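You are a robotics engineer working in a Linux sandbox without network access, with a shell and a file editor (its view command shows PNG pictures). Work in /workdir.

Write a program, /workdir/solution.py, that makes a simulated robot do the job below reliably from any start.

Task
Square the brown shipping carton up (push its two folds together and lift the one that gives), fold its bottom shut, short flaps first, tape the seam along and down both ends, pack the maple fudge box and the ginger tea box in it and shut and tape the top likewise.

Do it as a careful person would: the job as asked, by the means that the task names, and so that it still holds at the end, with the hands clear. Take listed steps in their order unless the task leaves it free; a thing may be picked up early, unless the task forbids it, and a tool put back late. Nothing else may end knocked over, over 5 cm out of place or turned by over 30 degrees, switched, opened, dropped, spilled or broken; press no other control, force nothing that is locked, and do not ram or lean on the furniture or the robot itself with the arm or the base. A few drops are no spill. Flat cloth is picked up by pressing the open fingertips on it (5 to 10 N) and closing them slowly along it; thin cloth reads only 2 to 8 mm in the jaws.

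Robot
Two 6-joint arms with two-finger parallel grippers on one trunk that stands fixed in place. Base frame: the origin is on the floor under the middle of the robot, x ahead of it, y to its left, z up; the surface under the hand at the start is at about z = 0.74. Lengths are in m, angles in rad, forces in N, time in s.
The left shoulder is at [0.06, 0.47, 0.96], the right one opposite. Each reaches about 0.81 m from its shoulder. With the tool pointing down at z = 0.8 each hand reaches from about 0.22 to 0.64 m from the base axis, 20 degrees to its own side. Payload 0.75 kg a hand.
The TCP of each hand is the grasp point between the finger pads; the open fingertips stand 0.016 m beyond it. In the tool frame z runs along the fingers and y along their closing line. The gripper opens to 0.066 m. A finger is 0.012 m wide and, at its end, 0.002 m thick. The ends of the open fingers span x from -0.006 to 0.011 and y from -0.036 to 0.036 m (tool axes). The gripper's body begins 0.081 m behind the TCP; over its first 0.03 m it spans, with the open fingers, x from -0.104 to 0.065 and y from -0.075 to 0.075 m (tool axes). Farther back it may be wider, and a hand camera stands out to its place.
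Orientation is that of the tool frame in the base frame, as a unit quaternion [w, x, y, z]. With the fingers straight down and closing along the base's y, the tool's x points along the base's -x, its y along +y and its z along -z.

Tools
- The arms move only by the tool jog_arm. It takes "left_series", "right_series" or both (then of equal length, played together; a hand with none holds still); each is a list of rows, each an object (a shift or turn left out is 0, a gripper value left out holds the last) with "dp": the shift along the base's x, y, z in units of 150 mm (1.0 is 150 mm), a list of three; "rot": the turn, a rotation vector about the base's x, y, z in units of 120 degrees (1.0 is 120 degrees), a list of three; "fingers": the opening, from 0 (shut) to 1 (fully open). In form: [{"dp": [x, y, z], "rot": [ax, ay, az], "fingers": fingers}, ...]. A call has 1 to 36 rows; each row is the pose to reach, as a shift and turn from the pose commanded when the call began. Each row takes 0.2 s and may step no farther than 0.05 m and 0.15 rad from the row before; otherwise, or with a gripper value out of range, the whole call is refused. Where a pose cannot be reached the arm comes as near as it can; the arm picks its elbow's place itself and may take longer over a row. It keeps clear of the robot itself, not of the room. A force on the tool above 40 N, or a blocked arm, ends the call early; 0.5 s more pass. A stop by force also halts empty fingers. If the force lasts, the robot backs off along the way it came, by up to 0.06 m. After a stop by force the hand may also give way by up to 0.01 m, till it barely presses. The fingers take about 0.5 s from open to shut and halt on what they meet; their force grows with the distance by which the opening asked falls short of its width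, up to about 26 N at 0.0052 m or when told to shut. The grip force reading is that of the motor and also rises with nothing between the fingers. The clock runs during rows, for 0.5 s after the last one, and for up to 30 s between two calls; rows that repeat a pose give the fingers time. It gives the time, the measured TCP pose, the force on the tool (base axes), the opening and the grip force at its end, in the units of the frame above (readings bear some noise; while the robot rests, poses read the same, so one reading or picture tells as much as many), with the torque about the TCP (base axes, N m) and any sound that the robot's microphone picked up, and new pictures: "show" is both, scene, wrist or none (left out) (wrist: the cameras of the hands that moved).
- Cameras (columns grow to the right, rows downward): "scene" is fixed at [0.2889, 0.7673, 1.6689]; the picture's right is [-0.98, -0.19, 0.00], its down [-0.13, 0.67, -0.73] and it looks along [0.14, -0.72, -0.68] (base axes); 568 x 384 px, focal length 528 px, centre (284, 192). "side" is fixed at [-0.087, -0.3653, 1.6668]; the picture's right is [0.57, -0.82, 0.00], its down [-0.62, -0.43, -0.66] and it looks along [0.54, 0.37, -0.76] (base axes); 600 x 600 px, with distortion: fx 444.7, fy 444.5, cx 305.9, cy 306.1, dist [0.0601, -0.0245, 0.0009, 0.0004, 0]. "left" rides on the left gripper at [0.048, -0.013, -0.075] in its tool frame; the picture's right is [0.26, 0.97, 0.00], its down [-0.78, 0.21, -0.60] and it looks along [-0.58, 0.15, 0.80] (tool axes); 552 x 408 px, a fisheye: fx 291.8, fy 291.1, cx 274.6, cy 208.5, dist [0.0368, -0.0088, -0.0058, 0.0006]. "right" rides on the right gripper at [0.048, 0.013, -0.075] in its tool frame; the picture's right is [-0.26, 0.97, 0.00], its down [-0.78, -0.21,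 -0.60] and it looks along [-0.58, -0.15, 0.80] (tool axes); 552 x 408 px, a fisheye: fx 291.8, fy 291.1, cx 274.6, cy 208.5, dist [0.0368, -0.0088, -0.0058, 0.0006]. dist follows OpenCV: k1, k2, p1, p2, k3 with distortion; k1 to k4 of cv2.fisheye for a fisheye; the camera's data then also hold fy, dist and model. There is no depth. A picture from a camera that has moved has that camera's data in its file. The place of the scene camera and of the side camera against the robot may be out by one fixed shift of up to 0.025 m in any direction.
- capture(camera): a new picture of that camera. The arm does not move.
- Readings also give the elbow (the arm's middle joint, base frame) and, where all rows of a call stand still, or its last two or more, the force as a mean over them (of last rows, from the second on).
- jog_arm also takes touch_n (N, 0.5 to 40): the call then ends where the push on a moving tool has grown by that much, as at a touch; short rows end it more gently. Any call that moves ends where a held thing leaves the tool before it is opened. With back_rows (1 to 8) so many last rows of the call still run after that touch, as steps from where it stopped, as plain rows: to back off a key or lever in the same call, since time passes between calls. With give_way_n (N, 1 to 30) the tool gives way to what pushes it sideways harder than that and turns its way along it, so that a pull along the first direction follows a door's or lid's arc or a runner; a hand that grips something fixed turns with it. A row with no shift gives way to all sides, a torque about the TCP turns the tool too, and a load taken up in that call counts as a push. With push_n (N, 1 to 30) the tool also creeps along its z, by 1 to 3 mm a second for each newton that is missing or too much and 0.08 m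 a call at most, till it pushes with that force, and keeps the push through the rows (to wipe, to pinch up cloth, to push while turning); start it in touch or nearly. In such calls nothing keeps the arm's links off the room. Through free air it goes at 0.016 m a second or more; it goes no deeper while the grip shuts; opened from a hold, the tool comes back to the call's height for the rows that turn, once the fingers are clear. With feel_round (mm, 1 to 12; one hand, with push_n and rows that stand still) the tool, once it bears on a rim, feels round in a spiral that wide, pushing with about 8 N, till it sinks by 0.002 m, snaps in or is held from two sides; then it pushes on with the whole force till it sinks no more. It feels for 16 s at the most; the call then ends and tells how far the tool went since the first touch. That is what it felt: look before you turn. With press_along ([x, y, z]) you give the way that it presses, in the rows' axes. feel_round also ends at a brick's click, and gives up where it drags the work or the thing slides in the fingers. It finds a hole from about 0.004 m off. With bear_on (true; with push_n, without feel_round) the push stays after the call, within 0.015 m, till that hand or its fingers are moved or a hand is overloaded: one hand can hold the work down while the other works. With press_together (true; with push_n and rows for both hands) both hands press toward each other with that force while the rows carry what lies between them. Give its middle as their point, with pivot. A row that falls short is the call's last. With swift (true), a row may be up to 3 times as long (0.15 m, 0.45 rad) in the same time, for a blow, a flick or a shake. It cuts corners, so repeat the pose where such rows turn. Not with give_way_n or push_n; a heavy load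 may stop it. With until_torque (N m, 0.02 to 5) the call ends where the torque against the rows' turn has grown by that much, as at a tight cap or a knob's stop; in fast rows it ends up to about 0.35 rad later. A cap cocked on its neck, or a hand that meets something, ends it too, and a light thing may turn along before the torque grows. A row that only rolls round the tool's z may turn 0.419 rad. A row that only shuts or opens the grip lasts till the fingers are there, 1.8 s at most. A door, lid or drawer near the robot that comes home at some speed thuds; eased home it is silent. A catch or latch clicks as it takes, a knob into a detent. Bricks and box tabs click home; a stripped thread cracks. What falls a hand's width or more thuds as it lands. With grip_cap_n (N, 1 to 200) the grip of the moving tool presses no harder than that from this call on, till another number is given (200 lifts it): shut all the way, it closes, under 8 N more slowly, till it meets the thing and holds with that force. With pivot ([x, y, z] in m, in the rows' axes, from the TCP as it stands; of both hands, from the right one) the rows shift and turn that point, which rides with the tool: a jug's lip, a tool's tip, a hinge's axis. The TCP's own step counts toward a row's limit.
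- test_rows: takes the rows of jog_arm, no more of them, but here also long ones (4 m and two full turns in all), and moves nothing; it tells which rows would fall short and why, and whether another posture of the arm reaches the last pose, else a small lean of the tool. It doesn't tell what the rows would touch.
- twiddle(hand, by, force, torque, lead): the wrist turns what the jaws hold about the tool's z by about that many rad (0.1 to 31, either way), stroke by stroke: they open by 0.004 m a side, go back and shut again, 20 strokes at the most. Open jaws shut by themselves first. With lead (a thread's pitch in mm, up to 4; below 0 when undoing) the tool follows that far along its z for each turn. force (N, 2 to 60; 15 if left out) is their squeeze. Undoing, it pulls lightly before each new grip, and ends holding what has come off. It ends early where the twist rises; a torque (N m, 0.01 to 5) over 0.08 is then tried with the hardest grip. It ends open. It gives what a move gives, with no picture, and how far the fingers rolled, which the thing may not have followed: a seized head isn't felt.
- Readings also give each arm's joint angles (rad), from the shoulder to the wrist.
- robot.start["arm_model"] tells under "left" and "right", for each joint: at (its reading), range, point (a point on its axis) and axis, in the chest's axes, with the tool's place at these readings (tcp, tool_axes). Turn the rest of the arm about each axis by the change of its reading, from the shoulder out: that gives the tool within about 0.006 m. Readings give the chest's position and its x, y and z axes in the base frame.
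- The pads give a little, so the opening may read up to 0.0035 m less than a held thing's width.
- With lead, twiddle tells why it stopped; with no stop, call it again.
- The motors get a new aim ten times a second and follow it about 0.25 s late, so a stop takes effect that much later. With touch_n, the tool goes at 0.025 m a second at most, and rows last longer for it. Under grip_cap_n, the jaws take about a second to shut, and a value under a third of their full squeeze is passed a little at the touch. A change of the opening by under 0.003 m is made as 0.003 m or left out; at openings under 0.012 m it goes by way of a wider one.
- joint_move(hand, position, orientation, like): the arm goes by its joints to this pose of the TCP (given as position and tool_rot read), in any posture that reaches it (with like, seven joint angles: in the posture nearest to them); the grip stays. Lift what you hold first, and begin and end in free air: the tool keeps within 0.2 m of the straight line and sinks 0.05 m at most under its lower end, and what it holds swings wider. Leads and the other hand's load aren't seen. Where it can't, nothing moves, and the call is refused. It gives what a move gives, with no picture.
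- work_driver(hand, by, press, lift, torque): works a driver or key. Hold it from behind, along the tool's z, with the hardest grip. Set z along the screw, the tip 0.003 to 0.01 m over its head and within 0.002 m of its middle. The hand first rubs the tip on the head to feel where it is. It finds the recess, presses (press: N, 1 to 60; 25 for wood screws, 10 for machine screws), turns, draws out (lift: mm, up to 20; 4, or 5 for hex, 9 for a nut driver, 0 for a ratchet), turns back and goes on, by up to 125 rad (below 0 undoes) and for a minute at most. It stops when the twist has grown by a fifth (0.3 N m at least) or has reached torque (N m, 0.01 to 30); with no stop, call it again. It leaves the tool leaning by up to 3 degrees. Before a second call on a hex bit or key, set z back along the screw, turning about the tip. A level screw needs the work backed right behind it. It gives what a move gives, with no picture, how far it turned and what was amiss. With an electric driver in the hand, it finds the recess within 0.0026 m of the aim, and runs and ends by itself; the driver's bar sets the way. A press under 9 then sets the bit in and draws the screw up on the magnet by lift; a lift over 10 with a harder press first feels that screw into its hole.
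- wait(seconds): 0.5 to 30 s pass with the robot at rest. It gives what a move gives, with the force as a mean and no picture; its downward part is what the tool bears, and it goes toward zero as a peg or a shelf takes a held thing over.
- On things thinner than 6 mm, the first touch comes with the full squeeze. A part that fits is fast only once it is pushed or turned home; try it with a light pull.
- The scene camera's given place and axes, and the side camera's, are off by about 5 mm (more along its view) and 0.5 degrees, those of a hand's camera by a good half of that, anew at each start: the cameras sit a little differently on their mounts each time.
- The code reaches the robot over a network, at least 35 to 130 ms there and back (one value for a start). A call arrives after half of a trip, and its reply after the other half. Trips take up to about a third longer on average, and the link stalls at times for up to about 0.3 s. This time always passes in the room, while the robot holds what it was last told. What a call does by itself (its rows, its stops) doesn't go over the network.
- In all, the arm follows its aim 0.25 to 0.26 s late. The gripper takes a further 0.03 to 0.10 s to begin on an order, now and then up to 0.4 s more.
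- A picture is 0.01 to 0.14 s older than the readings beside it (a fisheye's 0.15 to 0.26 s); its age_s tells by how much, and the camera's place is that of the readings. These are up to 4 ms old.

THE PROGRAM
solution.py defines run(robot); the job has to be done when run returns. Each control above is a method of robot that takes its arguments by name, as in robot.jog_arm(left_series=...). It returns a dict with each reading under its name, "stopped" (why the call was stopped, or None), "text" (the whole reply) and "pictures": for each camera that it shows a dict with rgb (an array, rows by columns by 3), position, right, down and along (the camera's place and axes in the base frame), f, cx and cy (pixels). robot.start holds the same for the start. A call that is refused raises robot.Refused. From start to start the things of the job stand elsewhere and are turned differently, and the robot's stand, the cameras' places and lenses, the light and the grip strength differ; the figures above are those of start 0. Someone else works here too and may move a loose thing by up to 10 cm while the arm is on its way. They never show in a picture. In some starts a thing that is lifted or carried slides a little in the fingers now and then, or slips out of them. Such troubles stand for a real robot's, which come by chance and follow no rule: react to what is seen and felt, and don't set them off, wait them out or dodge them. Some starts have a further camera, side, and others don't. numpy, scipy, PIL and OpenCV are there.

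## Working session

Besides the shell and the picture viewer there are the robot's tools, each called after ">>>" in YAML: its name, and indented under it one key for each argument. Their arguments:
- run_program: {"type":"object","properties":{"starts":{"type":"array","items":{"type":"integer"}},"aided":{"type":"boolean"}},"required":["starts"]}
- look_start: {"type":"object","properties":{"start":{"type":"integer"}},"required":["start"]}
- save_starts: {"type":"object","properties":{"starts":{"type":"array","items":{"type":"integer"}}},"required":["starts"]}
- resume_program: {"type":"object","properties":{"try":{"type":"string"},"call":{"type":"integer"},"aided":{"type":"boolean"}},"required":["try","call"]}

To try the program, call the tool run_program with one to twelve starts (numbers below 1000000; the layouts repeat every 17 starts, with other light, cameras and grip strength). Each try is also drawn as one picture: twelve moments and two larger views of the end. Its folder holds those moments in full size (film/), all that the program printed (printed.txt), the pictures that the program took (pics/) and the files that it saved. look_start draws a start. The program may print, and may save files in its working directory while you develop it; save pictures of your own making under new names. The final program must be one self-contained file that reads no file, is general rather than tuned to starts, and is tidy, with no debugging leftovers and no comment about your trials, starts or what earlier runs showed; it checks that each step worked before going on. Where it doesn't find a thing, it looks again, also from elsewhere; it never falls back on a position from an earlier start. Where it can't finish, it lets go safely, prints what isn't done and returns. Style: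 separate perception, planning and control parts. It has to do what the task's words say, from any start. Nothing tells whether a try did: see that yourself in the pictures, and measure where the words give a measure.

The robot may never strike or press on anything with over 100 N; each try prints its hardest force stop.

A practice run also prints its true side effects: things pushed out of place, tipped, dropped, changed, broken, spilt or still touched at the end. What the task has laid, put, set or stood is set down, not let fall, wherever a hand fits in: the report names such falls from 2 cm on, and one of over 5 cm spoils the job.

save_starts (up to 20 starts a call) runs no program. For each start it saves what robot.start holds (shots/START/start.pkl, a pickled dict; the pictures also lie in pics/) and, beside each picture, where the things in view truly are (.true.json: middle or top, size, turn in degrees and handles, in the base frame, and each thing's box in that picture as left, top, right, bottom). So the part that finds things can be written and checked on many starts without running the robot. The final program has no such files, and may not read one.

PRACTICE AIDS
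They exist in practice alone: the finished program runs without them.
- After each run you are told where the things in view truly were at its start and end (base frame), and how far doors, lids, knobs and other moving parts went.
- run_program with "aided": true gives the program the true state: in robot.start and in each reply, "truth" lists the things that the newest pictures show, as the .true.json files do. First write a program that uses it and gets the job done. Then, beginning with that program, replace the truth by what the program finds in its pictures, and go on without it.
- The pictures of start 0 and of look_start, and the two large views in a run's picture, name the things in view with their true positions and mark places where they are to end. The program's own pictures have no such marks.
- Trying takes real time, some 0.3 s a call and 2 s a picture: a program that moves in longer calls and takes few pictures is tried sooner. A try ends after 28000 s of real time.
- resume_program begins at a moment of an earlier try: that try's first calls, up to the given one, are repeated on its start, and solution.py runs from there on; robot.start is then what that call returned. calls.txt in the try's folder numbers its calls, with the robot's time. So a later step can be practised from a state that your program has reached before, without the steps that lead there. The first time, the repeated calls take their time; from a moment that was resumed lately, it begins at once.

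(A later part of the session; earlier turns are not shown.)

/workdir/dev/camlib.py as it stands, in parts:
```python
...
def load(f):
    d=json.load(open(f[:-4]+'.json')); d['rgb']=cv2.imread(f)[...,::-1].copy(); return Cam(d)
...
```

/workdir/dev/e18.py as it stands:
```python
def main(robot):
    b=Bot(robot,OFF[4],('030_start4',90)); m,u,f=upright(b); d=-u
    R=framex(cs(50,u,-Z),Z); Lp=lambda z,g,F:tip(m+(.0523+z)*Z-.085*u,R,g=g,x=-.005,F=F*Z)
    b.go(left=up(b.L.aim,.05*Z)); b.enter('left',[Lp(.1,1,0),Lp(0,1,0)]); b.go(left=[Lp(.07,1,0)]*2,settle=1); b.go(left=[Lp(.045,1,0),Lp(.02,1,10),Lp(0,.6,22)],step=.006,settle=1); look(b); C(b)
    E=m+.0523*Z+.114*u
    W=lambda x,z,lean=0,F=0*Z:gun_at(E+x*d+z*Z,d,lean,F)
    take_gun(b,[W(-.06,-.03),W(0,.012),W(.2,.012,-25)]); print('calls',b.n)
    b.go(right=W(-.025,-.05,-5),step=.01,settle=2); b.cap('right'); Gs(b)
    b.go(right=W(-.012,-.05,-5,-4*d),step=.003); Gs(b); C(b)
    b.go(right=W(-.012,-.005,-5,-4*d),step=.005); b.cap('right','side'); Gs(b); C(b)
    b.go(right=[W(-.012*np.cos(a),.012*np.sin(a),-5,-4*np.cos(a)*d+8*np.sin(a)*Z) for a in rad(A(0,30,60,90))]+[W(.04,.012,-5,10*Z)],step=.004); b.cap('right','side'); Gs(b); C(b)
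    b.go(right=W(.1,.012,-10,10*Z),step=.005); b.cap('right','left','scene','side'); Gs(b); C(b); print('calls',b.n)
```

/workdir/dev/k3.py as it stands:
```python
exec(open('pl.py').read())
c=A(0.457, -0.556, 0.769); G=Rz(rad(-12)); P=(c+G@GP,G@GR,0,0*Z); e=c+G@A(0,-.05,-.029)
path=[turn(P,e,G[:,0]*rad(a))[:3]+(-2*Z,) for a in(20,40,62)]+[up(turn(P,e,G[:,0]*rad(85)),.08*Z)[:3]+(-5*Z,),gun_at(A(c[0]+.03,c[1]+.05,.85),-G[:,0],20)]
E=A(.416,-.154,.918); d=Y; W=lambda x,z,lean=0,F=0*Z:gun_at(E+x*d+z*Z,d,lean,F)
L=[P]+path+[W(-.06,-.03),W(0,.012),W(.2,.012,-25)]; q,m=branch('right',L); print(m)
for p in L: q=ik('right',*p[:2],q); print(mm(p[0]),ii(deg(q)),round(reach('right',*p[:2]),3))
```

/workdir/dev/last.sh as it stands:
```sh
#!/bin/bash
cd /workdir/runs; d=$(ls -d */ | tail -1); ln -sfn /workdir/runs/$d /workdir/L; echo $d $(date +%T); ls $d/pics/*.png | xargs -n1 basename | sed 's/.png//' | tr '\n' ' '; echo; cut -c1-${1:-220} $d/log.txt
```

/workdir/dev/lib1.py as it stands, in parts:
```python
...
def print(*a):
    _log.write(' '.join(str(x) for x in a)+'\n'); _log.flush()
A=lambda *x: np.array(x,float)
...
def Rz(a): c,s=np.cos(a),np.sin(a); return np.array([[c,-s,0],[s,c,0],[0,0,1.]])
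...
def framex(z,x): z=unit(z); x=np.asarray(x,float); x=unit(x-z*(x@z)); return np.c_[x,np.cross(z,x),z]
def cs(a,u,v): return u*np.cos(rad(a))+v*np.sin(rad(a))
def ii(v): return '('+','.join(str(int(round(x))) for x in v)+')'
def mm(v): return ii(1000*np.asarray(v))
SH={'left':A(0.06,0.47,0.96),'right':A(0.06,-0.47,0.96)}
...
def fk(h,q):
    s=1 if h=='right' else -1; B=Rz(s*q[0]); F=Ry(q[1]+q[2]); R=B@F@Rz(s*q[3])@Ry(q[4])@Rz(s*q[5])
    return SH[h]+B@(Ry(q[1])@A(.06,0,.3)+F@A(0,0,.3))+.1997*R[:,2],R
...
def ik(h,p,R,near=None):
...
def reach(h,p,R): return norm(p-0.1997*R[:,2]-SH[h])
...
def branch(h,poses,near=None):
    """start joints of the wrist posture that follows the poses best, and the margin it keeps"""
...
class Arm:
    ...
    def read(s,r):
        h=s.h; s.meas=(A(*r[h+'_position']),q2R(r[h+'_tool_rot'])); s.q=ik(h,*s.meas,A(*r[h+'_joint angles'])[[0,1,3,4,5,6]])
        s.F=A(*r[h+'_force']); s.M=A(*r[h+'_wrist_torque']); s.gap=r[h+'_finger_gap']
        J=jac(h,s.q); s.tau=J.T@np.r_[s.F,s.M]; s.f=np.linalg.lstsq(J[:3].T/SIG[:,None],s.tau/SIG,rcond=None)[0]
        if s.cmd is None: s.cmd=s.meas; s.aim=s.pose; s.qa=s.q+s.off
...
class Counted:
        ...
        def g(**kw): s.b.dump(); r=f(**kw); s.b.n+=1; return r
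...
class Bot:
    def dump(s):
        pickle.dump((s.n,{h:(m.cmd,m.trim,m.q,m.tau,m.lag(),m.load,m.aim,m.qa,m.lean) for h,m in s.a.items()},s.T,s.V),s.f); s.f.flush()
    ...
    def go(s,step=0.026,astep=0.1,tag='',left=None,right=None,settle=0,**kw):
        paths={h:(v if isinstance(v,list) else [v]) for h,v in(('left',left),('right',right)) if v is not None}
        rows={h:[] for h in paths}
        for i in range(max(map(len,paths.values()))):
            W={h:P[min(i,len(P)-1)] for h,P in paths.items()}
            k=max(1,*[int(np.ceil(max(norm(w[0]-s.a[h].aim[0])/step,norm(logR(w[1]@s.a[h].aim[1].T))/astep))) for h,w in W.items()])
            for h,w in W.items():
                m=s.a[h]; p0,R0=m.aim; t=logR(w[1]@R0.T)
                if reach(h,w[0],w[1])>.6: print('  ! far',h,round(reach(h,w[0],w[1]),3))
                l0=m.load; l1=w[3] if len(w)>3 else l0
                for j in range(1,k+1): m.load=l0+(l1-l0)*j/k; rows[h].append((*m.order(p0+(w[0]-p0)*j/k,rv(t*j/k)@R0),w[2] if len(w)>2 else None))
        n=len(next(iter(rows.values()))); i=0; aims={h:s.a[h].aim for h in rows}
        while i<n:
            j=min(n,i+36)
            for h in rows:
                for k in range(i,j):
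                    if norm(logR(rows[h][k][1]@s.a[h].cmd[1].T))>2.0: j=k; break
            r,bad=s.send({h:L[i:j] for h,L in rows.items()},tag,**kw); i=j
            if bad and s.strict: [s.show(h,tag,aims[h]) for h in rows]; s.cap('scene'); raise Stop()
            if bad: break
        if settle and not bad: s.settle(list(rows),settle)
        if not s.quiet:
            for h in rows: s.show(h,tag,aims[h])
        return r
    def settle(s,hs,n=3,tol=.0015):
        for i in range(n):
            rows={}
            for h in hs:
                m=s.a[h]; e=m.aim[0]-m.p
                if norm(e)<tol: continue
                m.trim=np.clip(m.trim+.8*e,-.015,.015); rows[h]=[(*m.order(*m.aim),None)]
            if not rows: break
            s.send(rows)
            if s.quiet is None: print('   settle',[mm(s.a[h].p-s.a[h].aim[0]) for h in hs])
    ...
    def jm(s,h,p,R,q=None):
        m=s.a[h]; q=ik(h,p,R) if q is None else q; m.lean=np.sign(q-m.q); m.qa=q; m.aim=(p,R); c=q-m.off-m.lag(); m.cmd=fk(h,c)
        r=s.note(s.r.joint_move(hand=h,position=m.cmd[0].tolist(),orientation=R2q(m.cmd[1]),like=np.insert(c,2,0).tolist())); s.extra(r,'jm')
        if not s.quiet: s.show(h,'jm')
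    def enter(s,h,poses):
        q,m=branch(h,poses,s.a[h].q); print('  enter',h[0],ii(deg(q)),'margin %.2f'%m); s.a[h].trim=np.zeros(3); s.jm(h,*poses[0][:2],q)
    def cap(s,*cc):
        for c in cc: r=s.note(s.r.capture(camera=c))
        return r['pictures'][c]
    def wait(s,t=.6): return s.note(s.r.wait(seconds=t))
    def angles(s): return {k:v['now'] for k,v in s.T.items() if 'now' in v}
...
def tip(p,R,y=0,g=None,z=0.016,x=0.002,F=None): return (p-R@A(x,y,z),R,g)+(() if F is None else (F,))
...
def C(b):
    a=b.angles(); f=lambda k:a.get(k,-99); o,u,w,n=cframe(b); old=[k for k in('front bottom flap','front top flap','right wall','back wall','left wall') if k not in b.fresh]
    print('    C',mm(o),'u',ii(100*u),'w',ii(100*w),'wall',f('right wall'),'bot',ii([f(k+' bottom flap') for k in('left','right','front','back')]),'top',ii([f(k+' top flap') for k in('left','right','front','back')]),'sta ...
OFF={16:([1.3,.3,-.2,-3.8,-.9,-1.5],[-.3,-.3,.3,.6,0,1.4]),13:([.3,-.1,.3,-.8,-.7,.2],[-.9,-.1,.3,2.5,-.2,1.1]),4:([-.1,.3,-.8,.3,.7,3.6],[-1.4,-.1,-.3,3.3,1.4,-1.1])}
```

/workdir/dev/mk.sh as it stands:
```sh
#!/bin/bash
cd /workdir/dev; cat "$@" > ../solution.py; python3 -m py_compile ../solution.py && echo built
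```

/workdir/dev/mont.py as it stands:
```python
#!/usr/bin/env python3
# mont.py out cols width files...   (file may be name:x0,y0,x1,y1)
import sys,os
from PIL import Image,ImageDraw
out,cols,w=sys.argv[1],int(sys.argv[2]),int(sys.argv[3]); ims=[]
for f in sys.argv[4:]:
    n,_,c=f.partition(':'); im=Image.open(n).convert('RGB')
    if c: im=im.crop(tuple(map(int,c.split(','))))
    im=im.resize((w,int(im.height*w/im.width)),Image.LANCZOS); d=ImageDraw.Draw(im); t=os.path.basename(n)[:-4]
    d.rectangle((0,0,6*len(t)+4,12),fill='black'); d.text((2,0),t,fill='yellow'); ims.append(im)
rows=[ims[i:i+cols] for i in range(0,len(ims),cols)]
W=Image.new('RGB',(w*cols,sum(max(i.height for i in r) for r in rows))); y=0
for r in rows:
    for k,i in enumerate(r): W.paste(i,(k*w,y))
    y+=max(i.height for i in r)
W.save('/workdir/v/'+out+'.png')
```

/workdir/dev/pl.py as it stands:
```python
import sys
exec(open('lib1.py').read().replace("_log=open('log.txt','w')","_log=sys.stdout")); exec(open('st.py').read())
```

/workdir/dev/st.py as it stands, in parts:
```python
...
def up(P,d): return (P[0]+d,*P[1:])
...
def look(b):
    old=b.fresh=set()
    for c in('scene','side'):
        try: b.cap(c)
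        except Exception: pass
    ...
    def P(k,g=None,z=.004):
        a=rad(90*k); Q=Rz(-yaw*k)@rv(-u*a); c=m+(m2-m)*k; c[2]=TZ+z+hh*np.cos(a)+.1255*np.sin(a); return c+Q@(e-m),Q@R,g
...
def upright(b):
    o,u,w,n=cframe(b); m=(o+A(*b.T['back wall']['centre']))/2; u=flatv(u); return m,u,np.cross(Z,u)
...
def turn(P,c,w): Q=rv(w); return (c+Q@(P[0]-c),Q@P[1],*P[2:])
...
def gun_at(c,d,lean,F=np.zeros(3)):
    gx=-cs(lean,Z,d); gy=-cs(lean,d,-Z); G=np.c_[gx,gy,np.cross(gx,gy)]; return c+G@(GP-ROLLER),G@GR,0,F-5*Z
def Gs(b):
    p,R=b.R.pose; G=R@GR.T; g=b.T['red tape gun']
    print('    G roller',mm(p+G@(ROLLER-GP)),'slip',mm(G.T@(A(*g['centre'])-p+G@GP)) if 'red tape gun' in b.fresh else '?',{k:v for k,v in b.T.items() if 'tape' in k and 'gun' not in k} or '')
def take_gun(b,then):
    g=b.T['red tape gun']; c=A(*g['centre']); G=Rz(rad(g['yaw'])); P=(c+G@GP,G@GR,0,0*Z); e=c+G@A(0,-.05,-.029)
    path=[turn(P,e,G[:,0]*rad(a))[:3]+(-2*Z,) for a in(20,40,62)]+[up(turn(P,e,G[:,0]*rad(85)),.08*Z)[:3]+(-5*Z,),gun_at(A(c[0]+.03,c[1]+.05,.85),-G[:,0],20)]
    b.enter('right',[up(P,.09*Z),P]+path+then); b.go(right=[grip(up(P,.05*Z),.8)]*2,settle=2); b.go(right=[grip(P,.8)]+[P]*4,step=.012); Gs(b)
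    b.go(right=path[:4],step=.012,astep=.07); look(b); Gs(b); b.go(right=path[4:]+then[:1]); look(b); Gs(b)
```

```bash
cd /workdir/dev; cat >> st.py <<'EOF'
def via(az,pitch,waz=20): R=framex(cs(pitch,cs(az,X,Y),-Z),Z); return SH['right']+.27*cs(waz,X,Y)+.29*Z+.2*R[:,2],R,0
VIA=[via(55,15,5),via(20,27),via(0,15,40)]
EOF
sed -i 's/L=\[P\]+path+\[/L=[P]+path+VIA+[/' k3.py; python3 k3.py; sed -i 's/path\[4:\]+then\[:1\]/path[4:]+VIA+then[:1]/; s/P\]+path+then)/P]+path+VIA+then)/' st.py
python3 - <<'EOF'
s=open('e18.py').read().split('\n'); s[1]=s[1].replace("'030_start4',90","'031_start4',98"); del s[3]; open('e18.py','w').write('\n'.join(s))
EOF
grep -n . ../runs/031_start4/calls.txt | sed -n 91,100p; ./mk.sh lib1.py st.py e18.py
```

```text
-1
(395,-560,760) (-15,24,122,0,34,-3) 0.347
(393,-569,770) (-27,26,119,28,44,-37) 0.359
(390,-580,777) (-38,33,112,41,62,-55) 0.386
(387,-595,779) (-46,46,102,48,82,-64) 0.425
(384,-609,855) (-50,48,96,55,106,-61) 0.446
(452,-489,1051) (-31,21,103,79,106,34) 0.421
(440,-288,1198) (5,-17,110,73,51,99) 0.396
(481,-317,1159) (20,-17,110,0,24,180) 0.396
(460,-296,1198) (40,-17,110,110,-41,77) 0.396
(425,-248,1090) (53,-5,131,67,-61,132) 0.306
(425,-188,1132) (60,-1,116,76,-63,119) 0.37
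(425,-70,1098) (68,20,94,80,-70,141) 0.455
91:91 182.0 s jog_arm
92:92 183.6 s joint_move
93:93 185.2 s jog_arm
94:94 186.0 s jog_arm
95:95 189.5 s jog_arm
96:96 190.2 s jog_arm
97:97 190.3 s capture
98:98 190.3 s capture
99:99 192.7 s joint_move
100:100 193.9 s jog_arm
built
```

```bash
cd /workdir/dev; sed -i 's/path\[4:\]+VIA+then/path[4:]+then/; s/path+VIA+then)/path+then)/' st.py; cat >> st.py <<'EOF'
def spin(b,m2,ang):
    m,u,f=upright(b); P={}
    for h,s in(('left',-1),('right',1)):
        def pose(k,d,s=s):
            Q=Rz(rad(ang*k)); R=framex(cs(50,-s*cs(60+30*k,X,-Y),-Z),Z)
            return tip(m+(m2-m)*k+Q@(s*.085*u+s*(.0815+d)*f)+.04*Z,R,g=0,x=0,F=0*Z)
        P[h]=[up(pose(0,.03),.1*Z),pose(0,.02)]+[pose(k,0) for k in np.linspace(0,1,7)]+[pose(1,.02),up(pose(1,.03),.1*Z)]; b.enter(h,P[h])
    S=lambda i,j:{h:P[h][i:j] for h in P}
    b.go(**S(0,2),step=.02,settle=1); b.go(**S(2,9),step=.008); b.go(**S(9,11)); look(b); C(b)
EOF
cat > e18.py <<'EOF'
def main(robot):
    b=Bot(robot,OFF[4],('030_start4',90)); m,u,f=upright(b); b.quiet=True; b.go(left=up(b.L.aim,.05*Z)); spin(b,A(.41,-.06,m[2]),-89); m,u,f=upright(b); d=u
    E=m+.0523*Z-.114*d
    W=lambda x,z,lean=0,F=0*Z:gun_at(E+x*d+z*Z,d,lean,F)
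    take_gun(b,[up(W(-.035,0),-.2*Y),W(-.035,-.03),W(0,.012),W(.2,.012,25)]); b.quiet=False
    R=framex(cs(50,-d,-Z),-Z); Lp=lambda z,g,F:tip(m+(.0523+z)*Z+.085*d,R,g=g,x=.005,F=F*Z)
    b.enter('left',[Lp(.1,1,0),Lp(0,1,0)]); b.go(left=[Lp(.07,1,0)]*2,settle=1); b.go(left=[Lp(.045,1,0),Lp(.02,1,10),Lp(0,.6,22)],step=.006,settle=1); look(b); C(b); print('calls',b.n)
    b.go(right=[W(-.035,-.03),W(-.025,-.05,-5)],step=.015,settle=2); b.cap('right'); Gs(b)
    b.go(right=W(-.012,-.05,-5,-4*d),step=.003); Gs(b); C(b)
    b.go(right=W(-.012,-.005,-5,-4*d),step=.005); b.cap('right','side'); Gs(b); C(b)
    b.go(right=[W(-.012*np.cos(a),.012*np.sin(a),-5,-4*np.cos(a)*d+8*np.sin(a)*Z) for a in rad(A(0,30,60,90))]+[W(.04,.012,-5,10*Z)],step=.004); b.cap('right','side'); Gs(b); C(b)
    b.go(right=W(.1,.012,0,10*Z),step=.005); b.cap('right','left','scene','side'); Gs(b); C(b); print('calls',b.n)
EOF
cat > k3.py <<'EOF'
exec(open('pl.py').read())
c=A(0.457, -0.556, 0.769); G=Rz(rad(-12)); P=(c+G@GP,G@GR,0,0*Z); e=c+G@A(0,-.05,-.029)
path=[turn(P,e,G[:,0]*rad(a))[:3]+(-2*Z,) for a in(20,40,62)]+[up(turn(P,e,G[:,0]*rad(85)),.08*Z)[:3]+(-5*Z,),gun_at(A(c[0]+.03,c[1]+.05,.85),-G[:,0],20)]
E=A(.524,-.06,.918); d=-X; W=lambda x,z,lean=0,F=0*Z:gun_at(E+x*d+z*Z,d,lean,F)
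L=[P]+path+[up(W(-.035,0),-.2*Y),W(-.035,-.03),W(0,.012,-5),W(.2,.012,25),W(.24,-.05,55)]; q,m=branch('right',L); print(m)
for p in L[5:]: q=ik('right',*p[:2],q); print(mm(p[0]),ii(deg(q)),round(reach('right',*p[:2]),3))
for s in(1,-1): print(branch('left',[(A(.325,-.06,z),framex(cs(50,-d,-Z),s*Z)) for z in(1.02,.93)]))
EOF
python3 k3.py;  ./mk.sh lib1.py st.py e18.py
```

```text
0.2934487590154039
(452,-489,1051) (-31,21,103,79,106,34) 0.421
(592,-251,1120) (2,39,58,90,88,83) 0.556
(592,-51,1090) (22,53,37,90,68,89) 0.59
(575,-51,1128) (23,47,42,89,67,96) 0.584
(269,-51,1127) (46,-5,122,116,50,28) 0.346
(138,-51,1011) (70,1,145,157,58,-42) 0.238
(array([ 1.3185,  0.7561,  0.6947, -0.6737,  1.5031, -1.8415]), np.float64(0.4513065086247233))
(array([ 1.3185,  0.7561,  0.6947, -0.6737,  1.5031,  1.3001]), np.float64(0.4513065086247233))
built
```

>>> resume_program:
  try: "030_start4"
  call: 90
  aided: true

```text
start 4: the program ran to its end; ended at 224 s after 24 calls; force stops 1, the hardest at 41 N; side effects: parcel tray was pushed out of place; parcel back bottom is still touched; parcel front bottom is still touched; parcel gun is still touched; picture: runs/033_start4/film.png
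truly, at the start (base frame, m): brown shipping carton middle [0.447, -0.125, 0.742], turned -91.0 degrees; maple fudge box middle [0.535, 0.16, 0.78], turned -136.0 degrees; brown shipping carton inside top [0.403, -0.124, 0.818], turned -91.0 degrees; ginger tea box middle [0.454, 0.244, 0.779], turned -136.0 degrees; treat tray middle [0.492, 0.204, 0.745], turned -136.0 degrees; brown shipping carton back bottom flap middle [0.355, -0.273, 0.751], turned to 0.0 degrees (shut 90.0, open 0.0); brown shipping carton front bottom flap middle [0.359, -0.123, 0.742], turned to 0.0 degrees (shut 90.0, open 0.0); brown shipping carton left bottom flap middle [0.363, -0.088, 0.748], turned to 0.0 degrees (shut 90.0, open 0.0); brown shipping carton right bottom flap middle [0.358, -0.308, 0.744], turned to -0.0 degrees (shut 90.0, open 0.0); brown shipping carton back wall middle [0.444, -0.275, 0.751], turned to 178.0 degrees (shut 90.0, open 0.0); brown shipping carton left wall middle [0.448, -0.09, 0.748], turned to 2.0 degrees (shut 90.0, open 0.0); brown shipping carton right wall middle [0.443, -0.311, 0.744], turned to 2.0 degrees (shut 90.0, open 0.0); brown shipping carton left top flap middle [0.533, -0.092, 0.748], turned to 0.0 degrees (shut 90.0, open 0.0); brown shipping carton back top flap middle [0.532, -0.277, 0.751], turned to 0.0 degrees (shut 90.0, open 0.0); brown shipping carton front top flap middle [0.536, -0.128, 0.742], turned to 0.0 degrees (shut 90.0, open 0.0); brown shipping carton right top flap middle [0.528, -0.312, 0.744], turned to -0.0 degrees (shut 90.0, open 0.0)
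truly, at the end (base frame, m): brown shipping carton middle [0.418, 0.011, 0.866], turned -180.0 degrees; maple fudge box middle [0.527, 0.33, 0.78], turned -140.0 degrees; brown shipping carton inside top [0.418, -0.065, 0.911], turned -180.0 degrees; ginger tea box middle [0.452, 0.419, 0.779], turned -140.0 degrees; brown shipping carton right bottom flap middle [0.345, -0.066, 0.913], turned to 89.6 degrees (shut 90.0, open 0.0); brown shipping carton right wall middle [0.306, -0.066, 0.866], turned to 89.8 degrees (shut 90.0, open 0.0); red tape gun middle [0.62, -0.257, 1.064], turned -135.0 degrees; brown shipping carton front bottom flap middle [0.418, -0.027, 0.918], turned to 88.8 degrees (shut 90.0, open 0.0); brown shipping carton back bottom flap middle [0.418, -0.104, 0.918], turned to 89.0 degrees (shut 90.0, open 0.0); brown shipping carton back wall middle [0.418, -0.142, 0.866], turned to 90.2 degrees (shut 90.0, open 0.0); brown shipping carton right top flap middle [0.306, -0.066, 0.781], turned to 0.0 degrees (shut 90.0, open 0.0); brown shipping carton left bottom flap middle [0.492, -0.065, 0.913], turned to 89.6 degrees (shut 90.0, open 0.0); brown shipping carton front top flap middle [0.418, 0.013, 0.778], turned to -2.7 degrees (shut 90.0, open 0.0); brown shipping carton back top flap middle [0.418, -0.138, 0.778], turned to 5.5 degrees (shut 90.0, open 0.0); brown shipping carton left wall middle [0.53, -0.065, 0.866], turned to 89.8 degrees (shut 90.0, open 0.0); brown shipping carton left top flap middle [0.53, -0.065, 0.781], turned to -0.0 degrees (shut 90.0, open 0.0)
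truly, parts that move: brown shipping carton back bottom flap turns from 90 (shut) to 0 (open) degrees: 0 at the start, 0 to 89.1 on the way, 89 at the end; brown shipping carton front bottom flap turns from 90 (shut) to 0 (open) degrees: 0 at the start, 0 to 88.9 on the way, 88.8 at the end; brown shipping carton left bottom flap turns from 90 (shut) to 0 (open) degrees: 0 at the start, 0 to 89.6 on the way, 89.6 at the end; brown shipping carton right bottom flap turns from 90 (shut) to 0 (open) degrees: -0 at the start, -0 to 89.6 on the way, 89.6 at the end; brown shipping carton back wall turns from 90 (shut) to 0 (open) degrees: 178 at the start, 90.1 to 178 on the way, 90.2 at the end; brown shipping carton left wall turns from 90 (shut) to 0 (open) degrees: 2 at the start, 2 to 89.9 on the way, 89.8 at the end; brown shipping carton right wall turns from 90 (shut) to 0 (open) degrees: 2 at the start, 2 to 89.9 on the way, 89.8 at the end; brown shipping carton left top flap turns from 90 (shut) to 0 (open) degrees: 0 at the start, 0 to 0 on the way, -0 at the end
```

```bash
/workdir/dev/last.sh
```

```text
033_start4/ 13:53:15
123_side 132_scene 133_side 140_scene 141_side 143_scene 144_side 149_scene 
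  enter l (60,1,106,0,33,180) margin -0.09
  enter r (23,58,13,42,109,97) margin 0.19
  ! far right 0.618
    C (418,19,866) u (-100,0,0) w (0,0,-100) wall 89.9 bot (86,86,43,43) top (0,0,1,0) 
  enter r (-15,11,119,0,50,-3) margin 0.22
    G roller (586,-634,769) slip (-1,0,0) 
    G roller (579,-662,817) slip (1,-1,2) 
    G roller (566,-253,922) slip (-2,4,4) 
  enter l (75,44,37,-38,88,73) margin 0.46
218 jm l p(323,-60,1031) e(-4,-2,-3) r(0,1,0) f(-2,6,-2) g0.0
220  l p(329,-56,1003) e(3,2,-1) r(0,1,0) f(2,-6,1) g65.7
  !  stopped in row 14 (left hand): the force on the tool passed its limit at 41 N (the readings are from after the stop); the commanded pose is now the measured one
224  l p(329,-58,938) e(2,0,4) r(0,-1,0) f(-1,0,6) g40.0
STOP 
```

```bash
cd /workdir/dev; tail -6 ../L/calls.txt; cat > e18.py <<'EOF'
def main(robot):
    b=Bot(robot,OFF[4],('033_start4',112)); m,u,f=upright(b); d=u
    E=m+.0523*Z-.114*d
    W=lambda x,z,lean=0,F=0*Z:gun_at(E+x*d+z*Z,d,lean,F)
    R=framex(cs(50,-d,-Z),-Z); Lp=lambda z,g,F:tip(m+(.0523+z)*Z+.085*d,R,g=g,x=.005,F=F*Z)
    b.go(left=[Lp(.045,1,0),Lp(.02,1,8),Lp(.008,.8,12),Lp(0,.45,16)],step=.006); look(b); C(b); print('calls',b.n); m,u,f=upright(b); E=m+.0523*Z-.114*d
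    b.go(right=[W(-.035,-.03),W(-.025,-.05,-5)],step=.015,settle=2); b.cap('right'); Gs(b)
    b.go(right=W(-.012,-.05,-5,-4*d),step=.003); Gs(b); C(b)
    b.go(right=W(-.012,-.005,-5,-4*d),step=.005); b.cap('right','side'); Gs(b); C(b)
    b.go(right=[W(-.012*np.cos(a),.012*np.sin(a),-5,-4*np.cos(a)*d+8*np.sin(a)*Z) for a in rad(A(0,30,60,90))]+[W(.04,.012,-5,10*Z)],step=.004); b.cap('right','side'); Gs(b); C(b)
    b.go(right=W(.1,.012,0,10*Z),step=.005); b.cap('right','left','scene','side'); Gs(b); C(b); print('calls',b.n)
EOF
./mk.sh lib1.py st.py e18.py
```

```text
109 215.9 s capture
110 218.1 s joint_move
111 219.2 s jog_arm
112 220.2 s jog_arm
113 223.9 s jog_arm
114 224.0 s capture
built
```

>>> resume_program:
  try: "033_start4"
  call: 112
  aided: true

```text
start 4: the program crashed; ended at 220 s after 1 calls; force stops 0; side effects: parcel tray was pushed out of place; parcel gun is still touched; picture: runs/034_start4/film.png
truly, at the start (base frame, m): brown shipping carton middle [0.447, -0.125, 0.742], turned -91.0 degrees; maple fudge box middle [0.535, 0.16, 0.78], turned -136.0 degrees; brown shipping carton inside top [0.403, -0.124, 0.818], turned -91.0 degrees; ginger tea box middle [0.454, 0.244, 0.779], turned -136.0 degrees; treat tray middle [0.492, 0.204, 0.745], turned -136.0 degrees; brown shipping carton back bottom flap middle [0.355, -0.273, 0.751], turned to 0.0 degrees (shut 90.0, open 0.0); brown shipping carton front bottom flap middle [0.359, -0.123, 0.742], turned to 0.0 degrees (shut 90.0, open 0.0); brown shipping carton left bottom flap middle [0.363, -0.088, 0.748], turned to 0.0 degrees (shut 90.0, open 0.0); brown shipping carton right bottom flap middle [0.358, -0.308, 0.744], turned to -0.0 degrees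 (shut 90.0, open 0.0); brown shipping carton back wall middle [0.444, -0.275, 0.751], turned to 178.0 degrees (shut 90.0, open 0.0); brown shipping carton left wall middle [0.448, -0.09, 0.748], turned to 2.0 degrees (shut 90.0, open 0.0); brown shipping carton right wall middle [0.443, -0.311, 0.744], turned to 2.0 degrees (shut 90.0, open 0.0); brown shipping carton left top flap middle [0.533, -0.092, 0.748], turned to 0.0 degrees (shut 90.0, open 0.0); brown shipping carton back top flap middle [0.532, -0.277, 0.751], turned to 0.0 degrees (shut 90.0, open 0.0); brown shipping carton front top flap middle [0.536, -0.128, 0.742], turned to 0.0 degrees (shut 90.0, open 0.0); brown shipping carton right top flap middle [0.528, -0.312, 0.744], turned to -0.0 degrees (shut 90.0, open 0.0)
truly, at the end (base frame, m): brown shipping carton middle [0.418, 0.019, 0.866], turned -180.0 degrees; maple fudge box middle [0.527, 0.33, 0.78], turned -140.0 degrees; ginger tea box middle [0.452, 0.419, 0.779], turned -140.0 degrees; red tape gun middle [0.62, -0.257, 1.065], turned -147.0 degrees; brown shipping carton right bottom flap middle [0.344, -0.058, 0.916], turned to 86.3 degrees (shut 90.0, open 0.0); brown shipping carton front bottom flap middle [0.418, -0.007, 0.945], turned to 43.0 degrees (shut 90.0, open 0.0); brown shipping carton back bottom flap middle [0.418, -0.109, 0.945], turned to 43.1 degrees (shut 90.0, open 0.0); brown shipping carton right wall middle [0.306, -0.058, 0.866], turned to 89.9 degrees (shut 90.0, open 0.0); brown shipping carton back wall middle [0.418, -0.135, 0.866], turned to 90.1 degrees (shut 90.0, open 0.0); brown shipping carton left bottom flap middle [0.492, -0.058, 0.916], turned to 86.3 degrees (shut 90.0, open 0.0); brown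 shipping carton right top flap middle [0.306, -0.058, 0.782], turned to 0.0 degrees (shut 90.0, open 0.0); brown shipping carton left wall middle [0.53, -0.058, 0.866], turned to 89.9 degrees (shut 90.0, open 0.0); brown shipping carton front top flap middle [0.418, 0.018, 0.778], turned to 1.3 degrees (shut 90.0, open 0.0); brown shipping carton back top flap middle [0.418, -0.135, 0.778], turned to 0.5 degrees (shut 90.0, open 0.0); brown shipping carton left top flap middle [0.53, -0.058, 0.782], turned to -0.0 degrees (shut 90.0, open 0.0); carton leaflet middle [0.777, -0.246, 0.873], turned -91.0 degrees
truly, parts that move: brown shipping carton back bottom flap turns from 90 (shut) to 0 (open) degrees: 0 at the start, 0 to 44.6 on the way, 43.1 at the end; brown shipping carton front bottom flap turns from 90 (shut) to 0 (open) degrees: 0 at the start, 0 to 43 on the way, 43 at the end; brown shipping carton left bottom flap turns from 90 (shut) to 0 (open) degrees: 0 at the start, 0 to 87.1 on the way, 86.3 at the end; brown shipping carton right bottom flap turns from 90 (shut) to 0 (open) degrees: -0 at the start, -0 to 87.3 on the way, 86.3 at the end; brown shipping carton back wall turns from 90 (shut) to 0 (open) degrees: 178 at the start, 90.1 to 178 on the way, 90.1 at the end; brown shipping carton left wall turns from 90 (shut) to 0 (open) degrees: 2 at the start, 2 to 89.9 on the way, 89.9 at the end; brown shipping carton right wall turns from 90 (shut) to 0 (open) degrees: 2 at the start, 2 to 89.9 on the way, 89.9 at the end; brown shipping carton left top flap turns from 90 (shut) to 0 (open) degrees: 0 at the start, 0 to 0 on the way, -0 at the end
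Traceback (most recent call last):
  File "solution.py", line 75, in run
    try: main(robot)
         ~~~~^^^^^^^
  File "solution.py", line 314, in main
    b.go(left=[Lp(.045,1,0),Lp(.02,1,8),Lp(.008,.8,12),Lp(0,.45,16)],step=.006); look(b); C(b); print('calls',b.n); m,u,f=upright(b); E=m+.0523*Z-.114*d
    ~~~~^^^^^^^^^^^^^^^^^^^^^^^^^^^^^^^^^^^^^^^^^^^^^^^^^^^^^^^^^^^^^^^^^^^^^^^
  File "solution.py", line 142, in go
    r,bad=s.send({h:L[i:j] for h,L in rows.items()},tag,**kw); i=j
          ~~~~~~^^^^^^^^^^^^^^^^^^^^^^^^^^^^^^^^^^^^^^^^^^^^^
  File "solution.py", line 112, in send
    r=s.note(s.r.jog_arm(**a,**kw)); s.extra(r,tag); bad=r['stopped'] or 'out of reach' in r['text']
             ~~~~~~~~~~~^^^^^^^^^^
  File "solution.py", line 81, in g
    def g(**kw): s.b.dump(); r=f(**kw); s.b.n+=1; return r
                               ~^^^^^^
Refused: row 1 steps farther than a row can; nothing moved
```

```bash
/workdir/dev/last.sh; cd /workdir/L/pics; python3 ../../../dev/mont.py a 3 500 $(ls *.png | tail -6)
```

```text
034_start4/ 13:56:08
ls: cannot access '034_start4//pics/*.png': No such file or directory
basename: missing operand
Try 'basename --help' for more information.
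bash: cd: /workdir/L/pics: No such file or directory
ls: cannot access '*.png': No such file or directory
python3.13: can't open file '/workdir/../../../dev/mont.py': [Errno 2] No such file or directory
```

View /workdir/v/a.png

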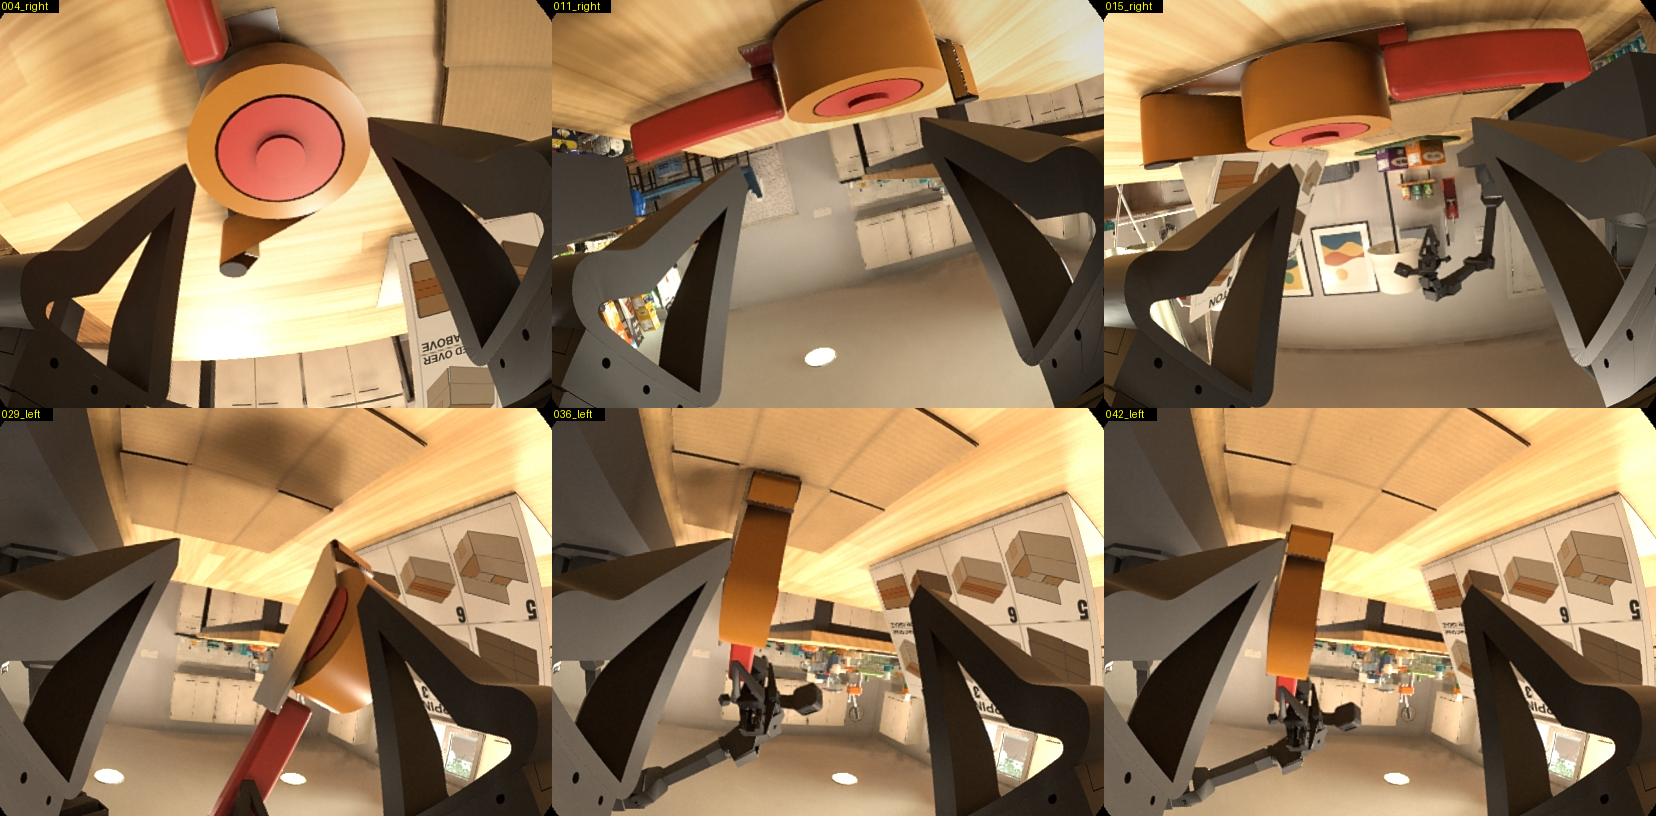

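```bash
cd /workdir/dev; python3 - <<'EOF'
s=open('lib1.py').read()
s=s.replace("def g(**kw): s.b.dump(); r=f","def g(**kw): r=f")
s=s.replace("        paths={h:(v if","        s.dump(); paths={h:(v if").replace("            rows={}\n            for h in hs:","            rows={}; s.dump()\n            for h in hs:")
s=s.replace("        m=s.a[h]; q=ik(h,p,R) if q is None","        s.dump(); m=s.a[h]; m.load=0*Z; q=ik(h,p,R) if q is None").replace("for c in cc: r=s.note","for c in cc: s.dump(); r=s.note").replace("def wait(s,t=.6): return","def wait(s,t=.6): s.dump(); return")
open('lib1.py','w').write(s)
import pickle
f=open('../runs/033_start4/state.pkl','rb'); L=[]
while True:
    try: L.append(pickle.load(f))
    except EOFError: break
a=[x for x in L if x[0]==111][0]; b=[x for x in L if x[0]==112][0]
b[1]['left']=b[1]['left'][:5]+a[1]['left'][5:]
f=open('../runs/033_start4/state.pkl','wb'); [pickle.dump(x,f) for x in L]
EOF
cat > last.sh <<'EOF'
#!/bin/bash
# last.sh [n pics for montage] [cols] [width]
cd /workdir/runs; d=$(ls -d */ | tail -1); ln -sfn /workdir/runs/$d /workdir/L; echo $d $(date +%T); ls $d/pics/*.png 2>/dev/null | tail -14 | xargs -r -n1 basename | sed 's/.png//' | tr '\n' ' '; echo; cut -c1-220 $d/log.txt
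[ -n "$1" ] && python3 /workdir/dev/mont.py a ${2:-3} ${3:-480} $(ls $d/pics/*.png | tail -$1); true
EOF
./mk.sh lib1.py st.py e18.py
```

```text
built
```

>>> resume_program:
  try: "033_start4"
  call: 112
  aided: true

```text
start 4: the program ran to its end; ended at 231 s after 9 calls; force stops 0; side effects: parcel tray was pushed out of place; parcel back bottom is still touched; parcel front bottom is still touched; parcel gun is still touched; picture: runs/035_start4/film.png
truly, at the start (base frame, m): brown shipping carton middle [0.447, -0.125, 0.742], turned -91.0 degrees; maple fudge box middle [0.535, 0.16, 0.78], turned -136.0 degrees; brown shipping carton inside top [0.403, -0.124, 0.818], turned -91.0 degrees; ginger tea box middle [0.454, 0.244, 0.779], turned -136.0 degrees; treat tray middle [0.492, 0.204, 0.745], turned -136.0 degrees; brown shipping carton back bottom flap middle [0.355, -0.273, 0.751], turned to 0.0 degrees (shut 90.0, open 0.0); brown shipping carton front bottom flap middle [0.359, -0.123, 0.742], turned to 0.0 degrees (shut 90.0, open 0.0); brown shipping carton left bottom flap middle [0.363, -0.088, 0.748], turned to 0.0 degrees (shut 90.0, open 0.0); brown shipping carton right bottom flap middle [0.358, -0.308, 0.744], turned to -0.0 degrees (shut 90.0, open 0.0); brown shipping carton back wall middle [0.444, -0.275, 0.751], turned to 178.0 degrees (shut 90.0, open 0.0); brown shipping carton left wall middle [0.448, -0.09, 0.748], turned to 2.0 degrees (shut 90.0, open 0.0); brown shipping carton right wall middle [0.443, -0.311, 0.744], turned to 2.0 degrees (shut 90.0, open 0.0); brown shipping carton left top flap middle [0.533, -0.092, 0.748], turned to 0.0 degrees (shut 90.0, open 0.0); brown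 shipping carton back top flap middle [0.532, -0.277, 0.751], turned to 0.0 degrees (shut 90.0, open 0.0); brown shipping carton front top flap middle [0.536, -0.128, 0.742], turned to 0.0 degrees (shut 90.0, open 0.0); brown shipping carton right top flap middle [0.528, -0.312, 0.744], turned to -0.0 degrees (shut 90.0, open 0.0)
truly, at the end (base frame, m): brown shipping carton middle [0.418, 0.017, 0.866], turned -180.0 degrees; maple fudge box middle [0.527, 0.33, 0.78], turned -140.0 degrees; brown shipping carton inside top [0.418, -0.059, 0.911], turned -180.0 degrees; ginger tea box middle [0.452, 0.419, 0.779], turned -140.0 degrees; brown shipping carton right bottom flap middle [0.344, -0.06, 0.913], turned to 89.7 degrees (shut 90.0, open 0.0); brown shipping carton right wall middle [0.306, -0.06, 0.866], turned to 89.8 degrees (shut 90.0, open 0.0); red tape gun middle [0.616, -0.058, 0.95], turned -160.0 degrees; brown shipping carton front bottom flap middle [0.418, -0.021, 0.917], turned to 89.7 degrees (shut 90.0, open 0.0); brown shipping carton back bottom flap middle [0.418, -0.098, 0.917], turned to 89.6 degrees (shut 90.0, open 0.0); brown shipping carton back wall middle [0.418, -0.136, 0.866], turned to 90.2 degrees (shut 90.0, open 0.0); brown shipping carton left bottom flap middle [0.492, -0.059, 0.913], turned to 89.7 degrees (shut 90.0, open 0.0); brown shipping carton right top flap middle [0.306, -0.06, 0.782], turned to 0.0 degrees (shut 90.0, open 0.0); brown shipping carton left wall middle [0.53, -0.059, 0.866], turned to 89.8 degrees (shut 90.0, open 0.0); brown shipping carton front top flap middle [0.418, 0.017, 0.778], turned to 0.4 degrees (shut 90.0, open 0.0); brown shipping carton back top flap middle [0.418, -0.135, 0.778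], turned to 2.0 degrees (shut 90.0, open 0.0); brown shipping carton left top flap middle [0.53, -0.059, 0.782], turned to -0.0 degrees (shut 90.0, open 0.0)
truly, parts that move: brown shipping carton back bottom flap turns from 90 (shut) to 0 (open) degrees: 0 at the start, 0 to 90.3 on the way, 89.6 at the end; brown shipping carton front bottom flap turns from 90 (shut) to 0 (open) degrees: 0 at the start, 0 to 90.3 on the way, 89.7 at the end; brown shipping carton left bottom flap turns from 90 (shut) to 0 (open) degrees: 0 at the start, 0 to 90 on the way, 89.7 at the end; brown shipping carton right bottom flap turns from 90 (shut) to 0 (open) degrees: -0 at the start, -0 to 90 on the way, 89.7 at the end; brown shipping carton back wall turns from 90 (shut) to 0 (open) degrees: 178 at the start, 90.1 to 178 on the way, 90.2 at the end; brown shipping carton left wall turns from 90 (shut) to 0 (open) degrees: 2 at the start, 2 to 89.9 on the way, 89.8 at the end; brown shipping carton right wall turns from 90 (shut) to 0 (open) degrees: 2 at the start, 2 to 89.9 on the way, 89.8 at the end; brown shipping carton left top flap turns from 90 (shut) to 0 (open) degrees: 0 at the start, 0 to 0 on the way, -0 at the end
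```

```bash
/workdir/dev/last.sh 6
```

```text
035_start4/ 13:57:28
151_scene 152_side 156_right 158_scene 
224  l p(329,-57,937) e(3,1,3) r(0,0,0) f(-1,-2,29) g31.9
    C (418,18,866) u (-100,0,0) w (0,0,-100) wall 89.9 bot (90,90,90,90) top (0,0,1,2) 
calls 115
  ! far right 0.6
229  r p(608,-50,1074) e(0,0,8) r(1,0,0) f(3,1,-5) g20.0
    G roller (555,-57,877) slip (-2,1,3) 
  !  stopped in row 5 (right hand): the arm was blocked; the commanded pose is now the measured one
231  r p(605,-44,1009) e(11,6,-57) r(-2,3,0) f(-3,-2,-3) g20.0
STOP 
```

View /workdir/v/a.png

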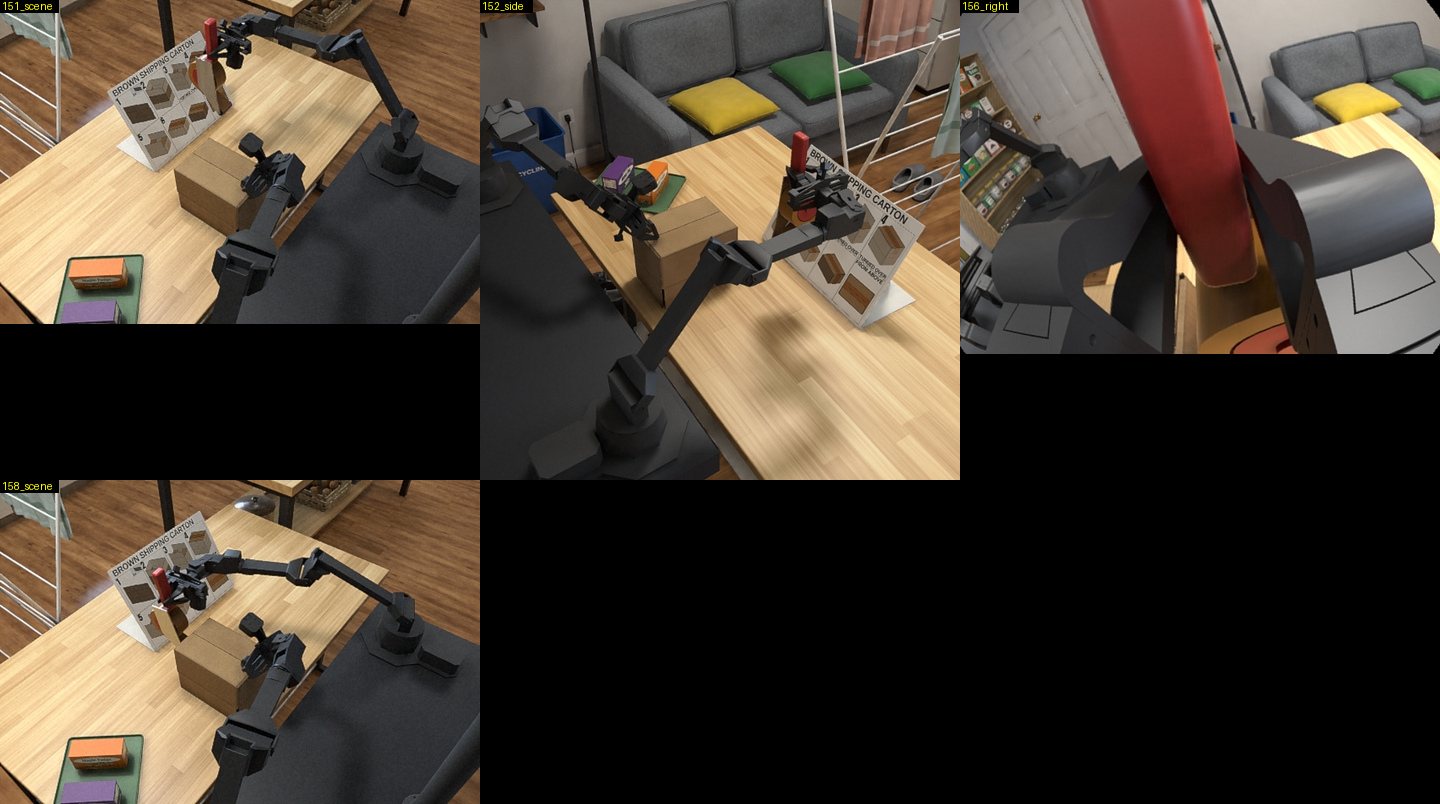

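```bash
cd /workdir/dev; cat > k2.py <<'EOF'
exec(open('pl.py').read())
fh=open('../L/state.pkl','rb'); h=sys.argv[1]; last=-1
while True:
    try: x=pickle.load(fh)
    except Exception: break
    cmd,trim,q,tau,lag=x[1][h][:5]; c=ik(h,*cmd,q)
    if x[0]>=int(sys.argv[2]) and x[0]!=last: print(x[0],'cmd',mm(cmd[0]),'meas',mm(fk(h,q)[0]),'trim',mm(trim),'q',ii(deg(q)),'e',ii(1e3*(q-c)),'lag',ii(1e3*lag),'tau',np.round(tau,2))
    last=x[0]
EOF
python3 k2.py right 115; tail -8 ../L/calls.txt
```

```text
115 cmd (597,-233,1129) meas (599,-232,1109) trim (0,2,-1) q (4,41,54,88,86,86) e (1,16,22,-20,0,-1) lag (-2,19,23,-31,3,-4) tau [ 0.73  1.16  1.12 -0.64  0.76  0.05]
116 cmd (601,-37,1082) meas (602,-35,1059) trim (0,2,-1) q (23,61,25,86,67,100) e (3,22,11,-21,1,4) lag (2,22,25,-29,-3,-3) tau [ 1.1   2.47  1.7  -0.72  1.18  0.06]
117 cmd (601,-39,1080) meas (604,-35,1041) trim (1,0,-5) q (23,62,27,87,67,98) e (4,47,11,-18,-1,3) lag (2,36,9,-29,-4,4) tau [-1.26  4.02  1.91 -0.9  -1.27  0.04]
118 cmd (596,-42,1110) meas (603,-37,1061) trim (0,-1,4) q (23,61,25,86,67,101) e (4,72,-6,-17,0,21) lag (2,60,25,-22,-3,-3) tau [-0.85  4.08  2.21 -0.97 -0.43  0.07]
119 cmd (596,-42,1110) meas (603,-37,1061) trim (0,-1,4) q (23,61,25,86,67,101) e (4,72,-6,-17,0,21) lag (2,60,25,-22,-3,-3) tau [-0.85  4.08  2.21 -0.97 -0.43  0.07]
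120 cmd (599,-32,995) meas (599,-32,995) trim (0,-1,4) q (24,62,35,87,66,93) e (0,0,0,0,0,0) lag (-29,61,8,-27,-2,3) tau [ 0.31  2.16  1.46 -0.68  0.6  -0.08]
121 cmd (599,-32,995) meas (599,-32,995) trim (0,-1,4) q (24,62,35,87,66,93) e (0,0,0,0,0,0) lag (-29,61,8,-27,-2,3) tau [ 0.31  2.16  1.46 -0.68  0.6  -0.08]
114 223.8 s capture
115 223.9 s capture
116 227.7 s jog_arm
117 228.5 s jog_arm
118 229.2 s jog_arm
119 229.3 s capture
120 230.7 s jog_arm
121 230.8 s capture
```

```bash
cd /workdir/dev
cat > e18.py <<'EOF'
def main(robot):
    b=Bot(robot,OFF[4],('030_start4',90)); m,u,f=upright(b); b.quiet=True; b.go(left=up(b.L.aim,.05*Z)); spin(b,A(.385,-.09,m[2]),-108); m,u,f=upright(b); d=u
    E=m+.0523*Z-.114*d
    W=lambda x,z,lean=0,F=0*Z:gun_at(E+x*d+z*Z,d,lean,F)
    take_gun(b,[up(W(-.035,0),-.2*Y),W(-.035,-.03),W(0,.012),W(.2,.012,25)]); b.quiet=False
    R=framex(cs(50,-d,-Z),-Z); Lp=lambda z,g,F:tip(m+(.0523+z)*Z+.085*d,R,g=g,x=.005,F=F*Z)
    b.enter('left',[Lp(.1,1,0),Lp(0,1,0)]); b.go(left=[Lp(.07,1,0)]*2,settle=1)
    b.go(left=[Lp(.045,1,0),Lp(.02,1,8),Lp(.008,.8,11),Lp(0.001,.45,13)],step=.006); look(b); C(b); print('calls',b.n); m,u,f=upright(b); E=m+.0523*Z-.114*d
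    b.go(right=[W(-.035,-.03),W(-.025,-.05,-5)],step=.015,settle=2); Gs(b); print('calls',b.n)
    b.go(right=W(-.012,-.05,-5,-4*d),step=.003); Gs(b); C(b)
    b.go(right=W(-.012,-.005,-5,-4*d),step=.005); b.cap('scene'); Gs(b); C(b)
    b.go(right=[W(-.012*np.cos(a),.012*np.sin(a),-5,-4*np.cos(a)*d+8*np.sin(a)*Z) for a in rad(A(0,30,60,90))]+[W(.04,.012,-5,10*Z)],step=.004); b.cap('scene','side'); Gs(b); C(b)
    b.go(right=W(.1,.012,0,10*Z),step=.005); b.cap('left','scene','side'); Gs(b); C(b); print('calls',b.n)
EOF
./mk.sh lib1.py st.py e18.py
```

```text
built
```

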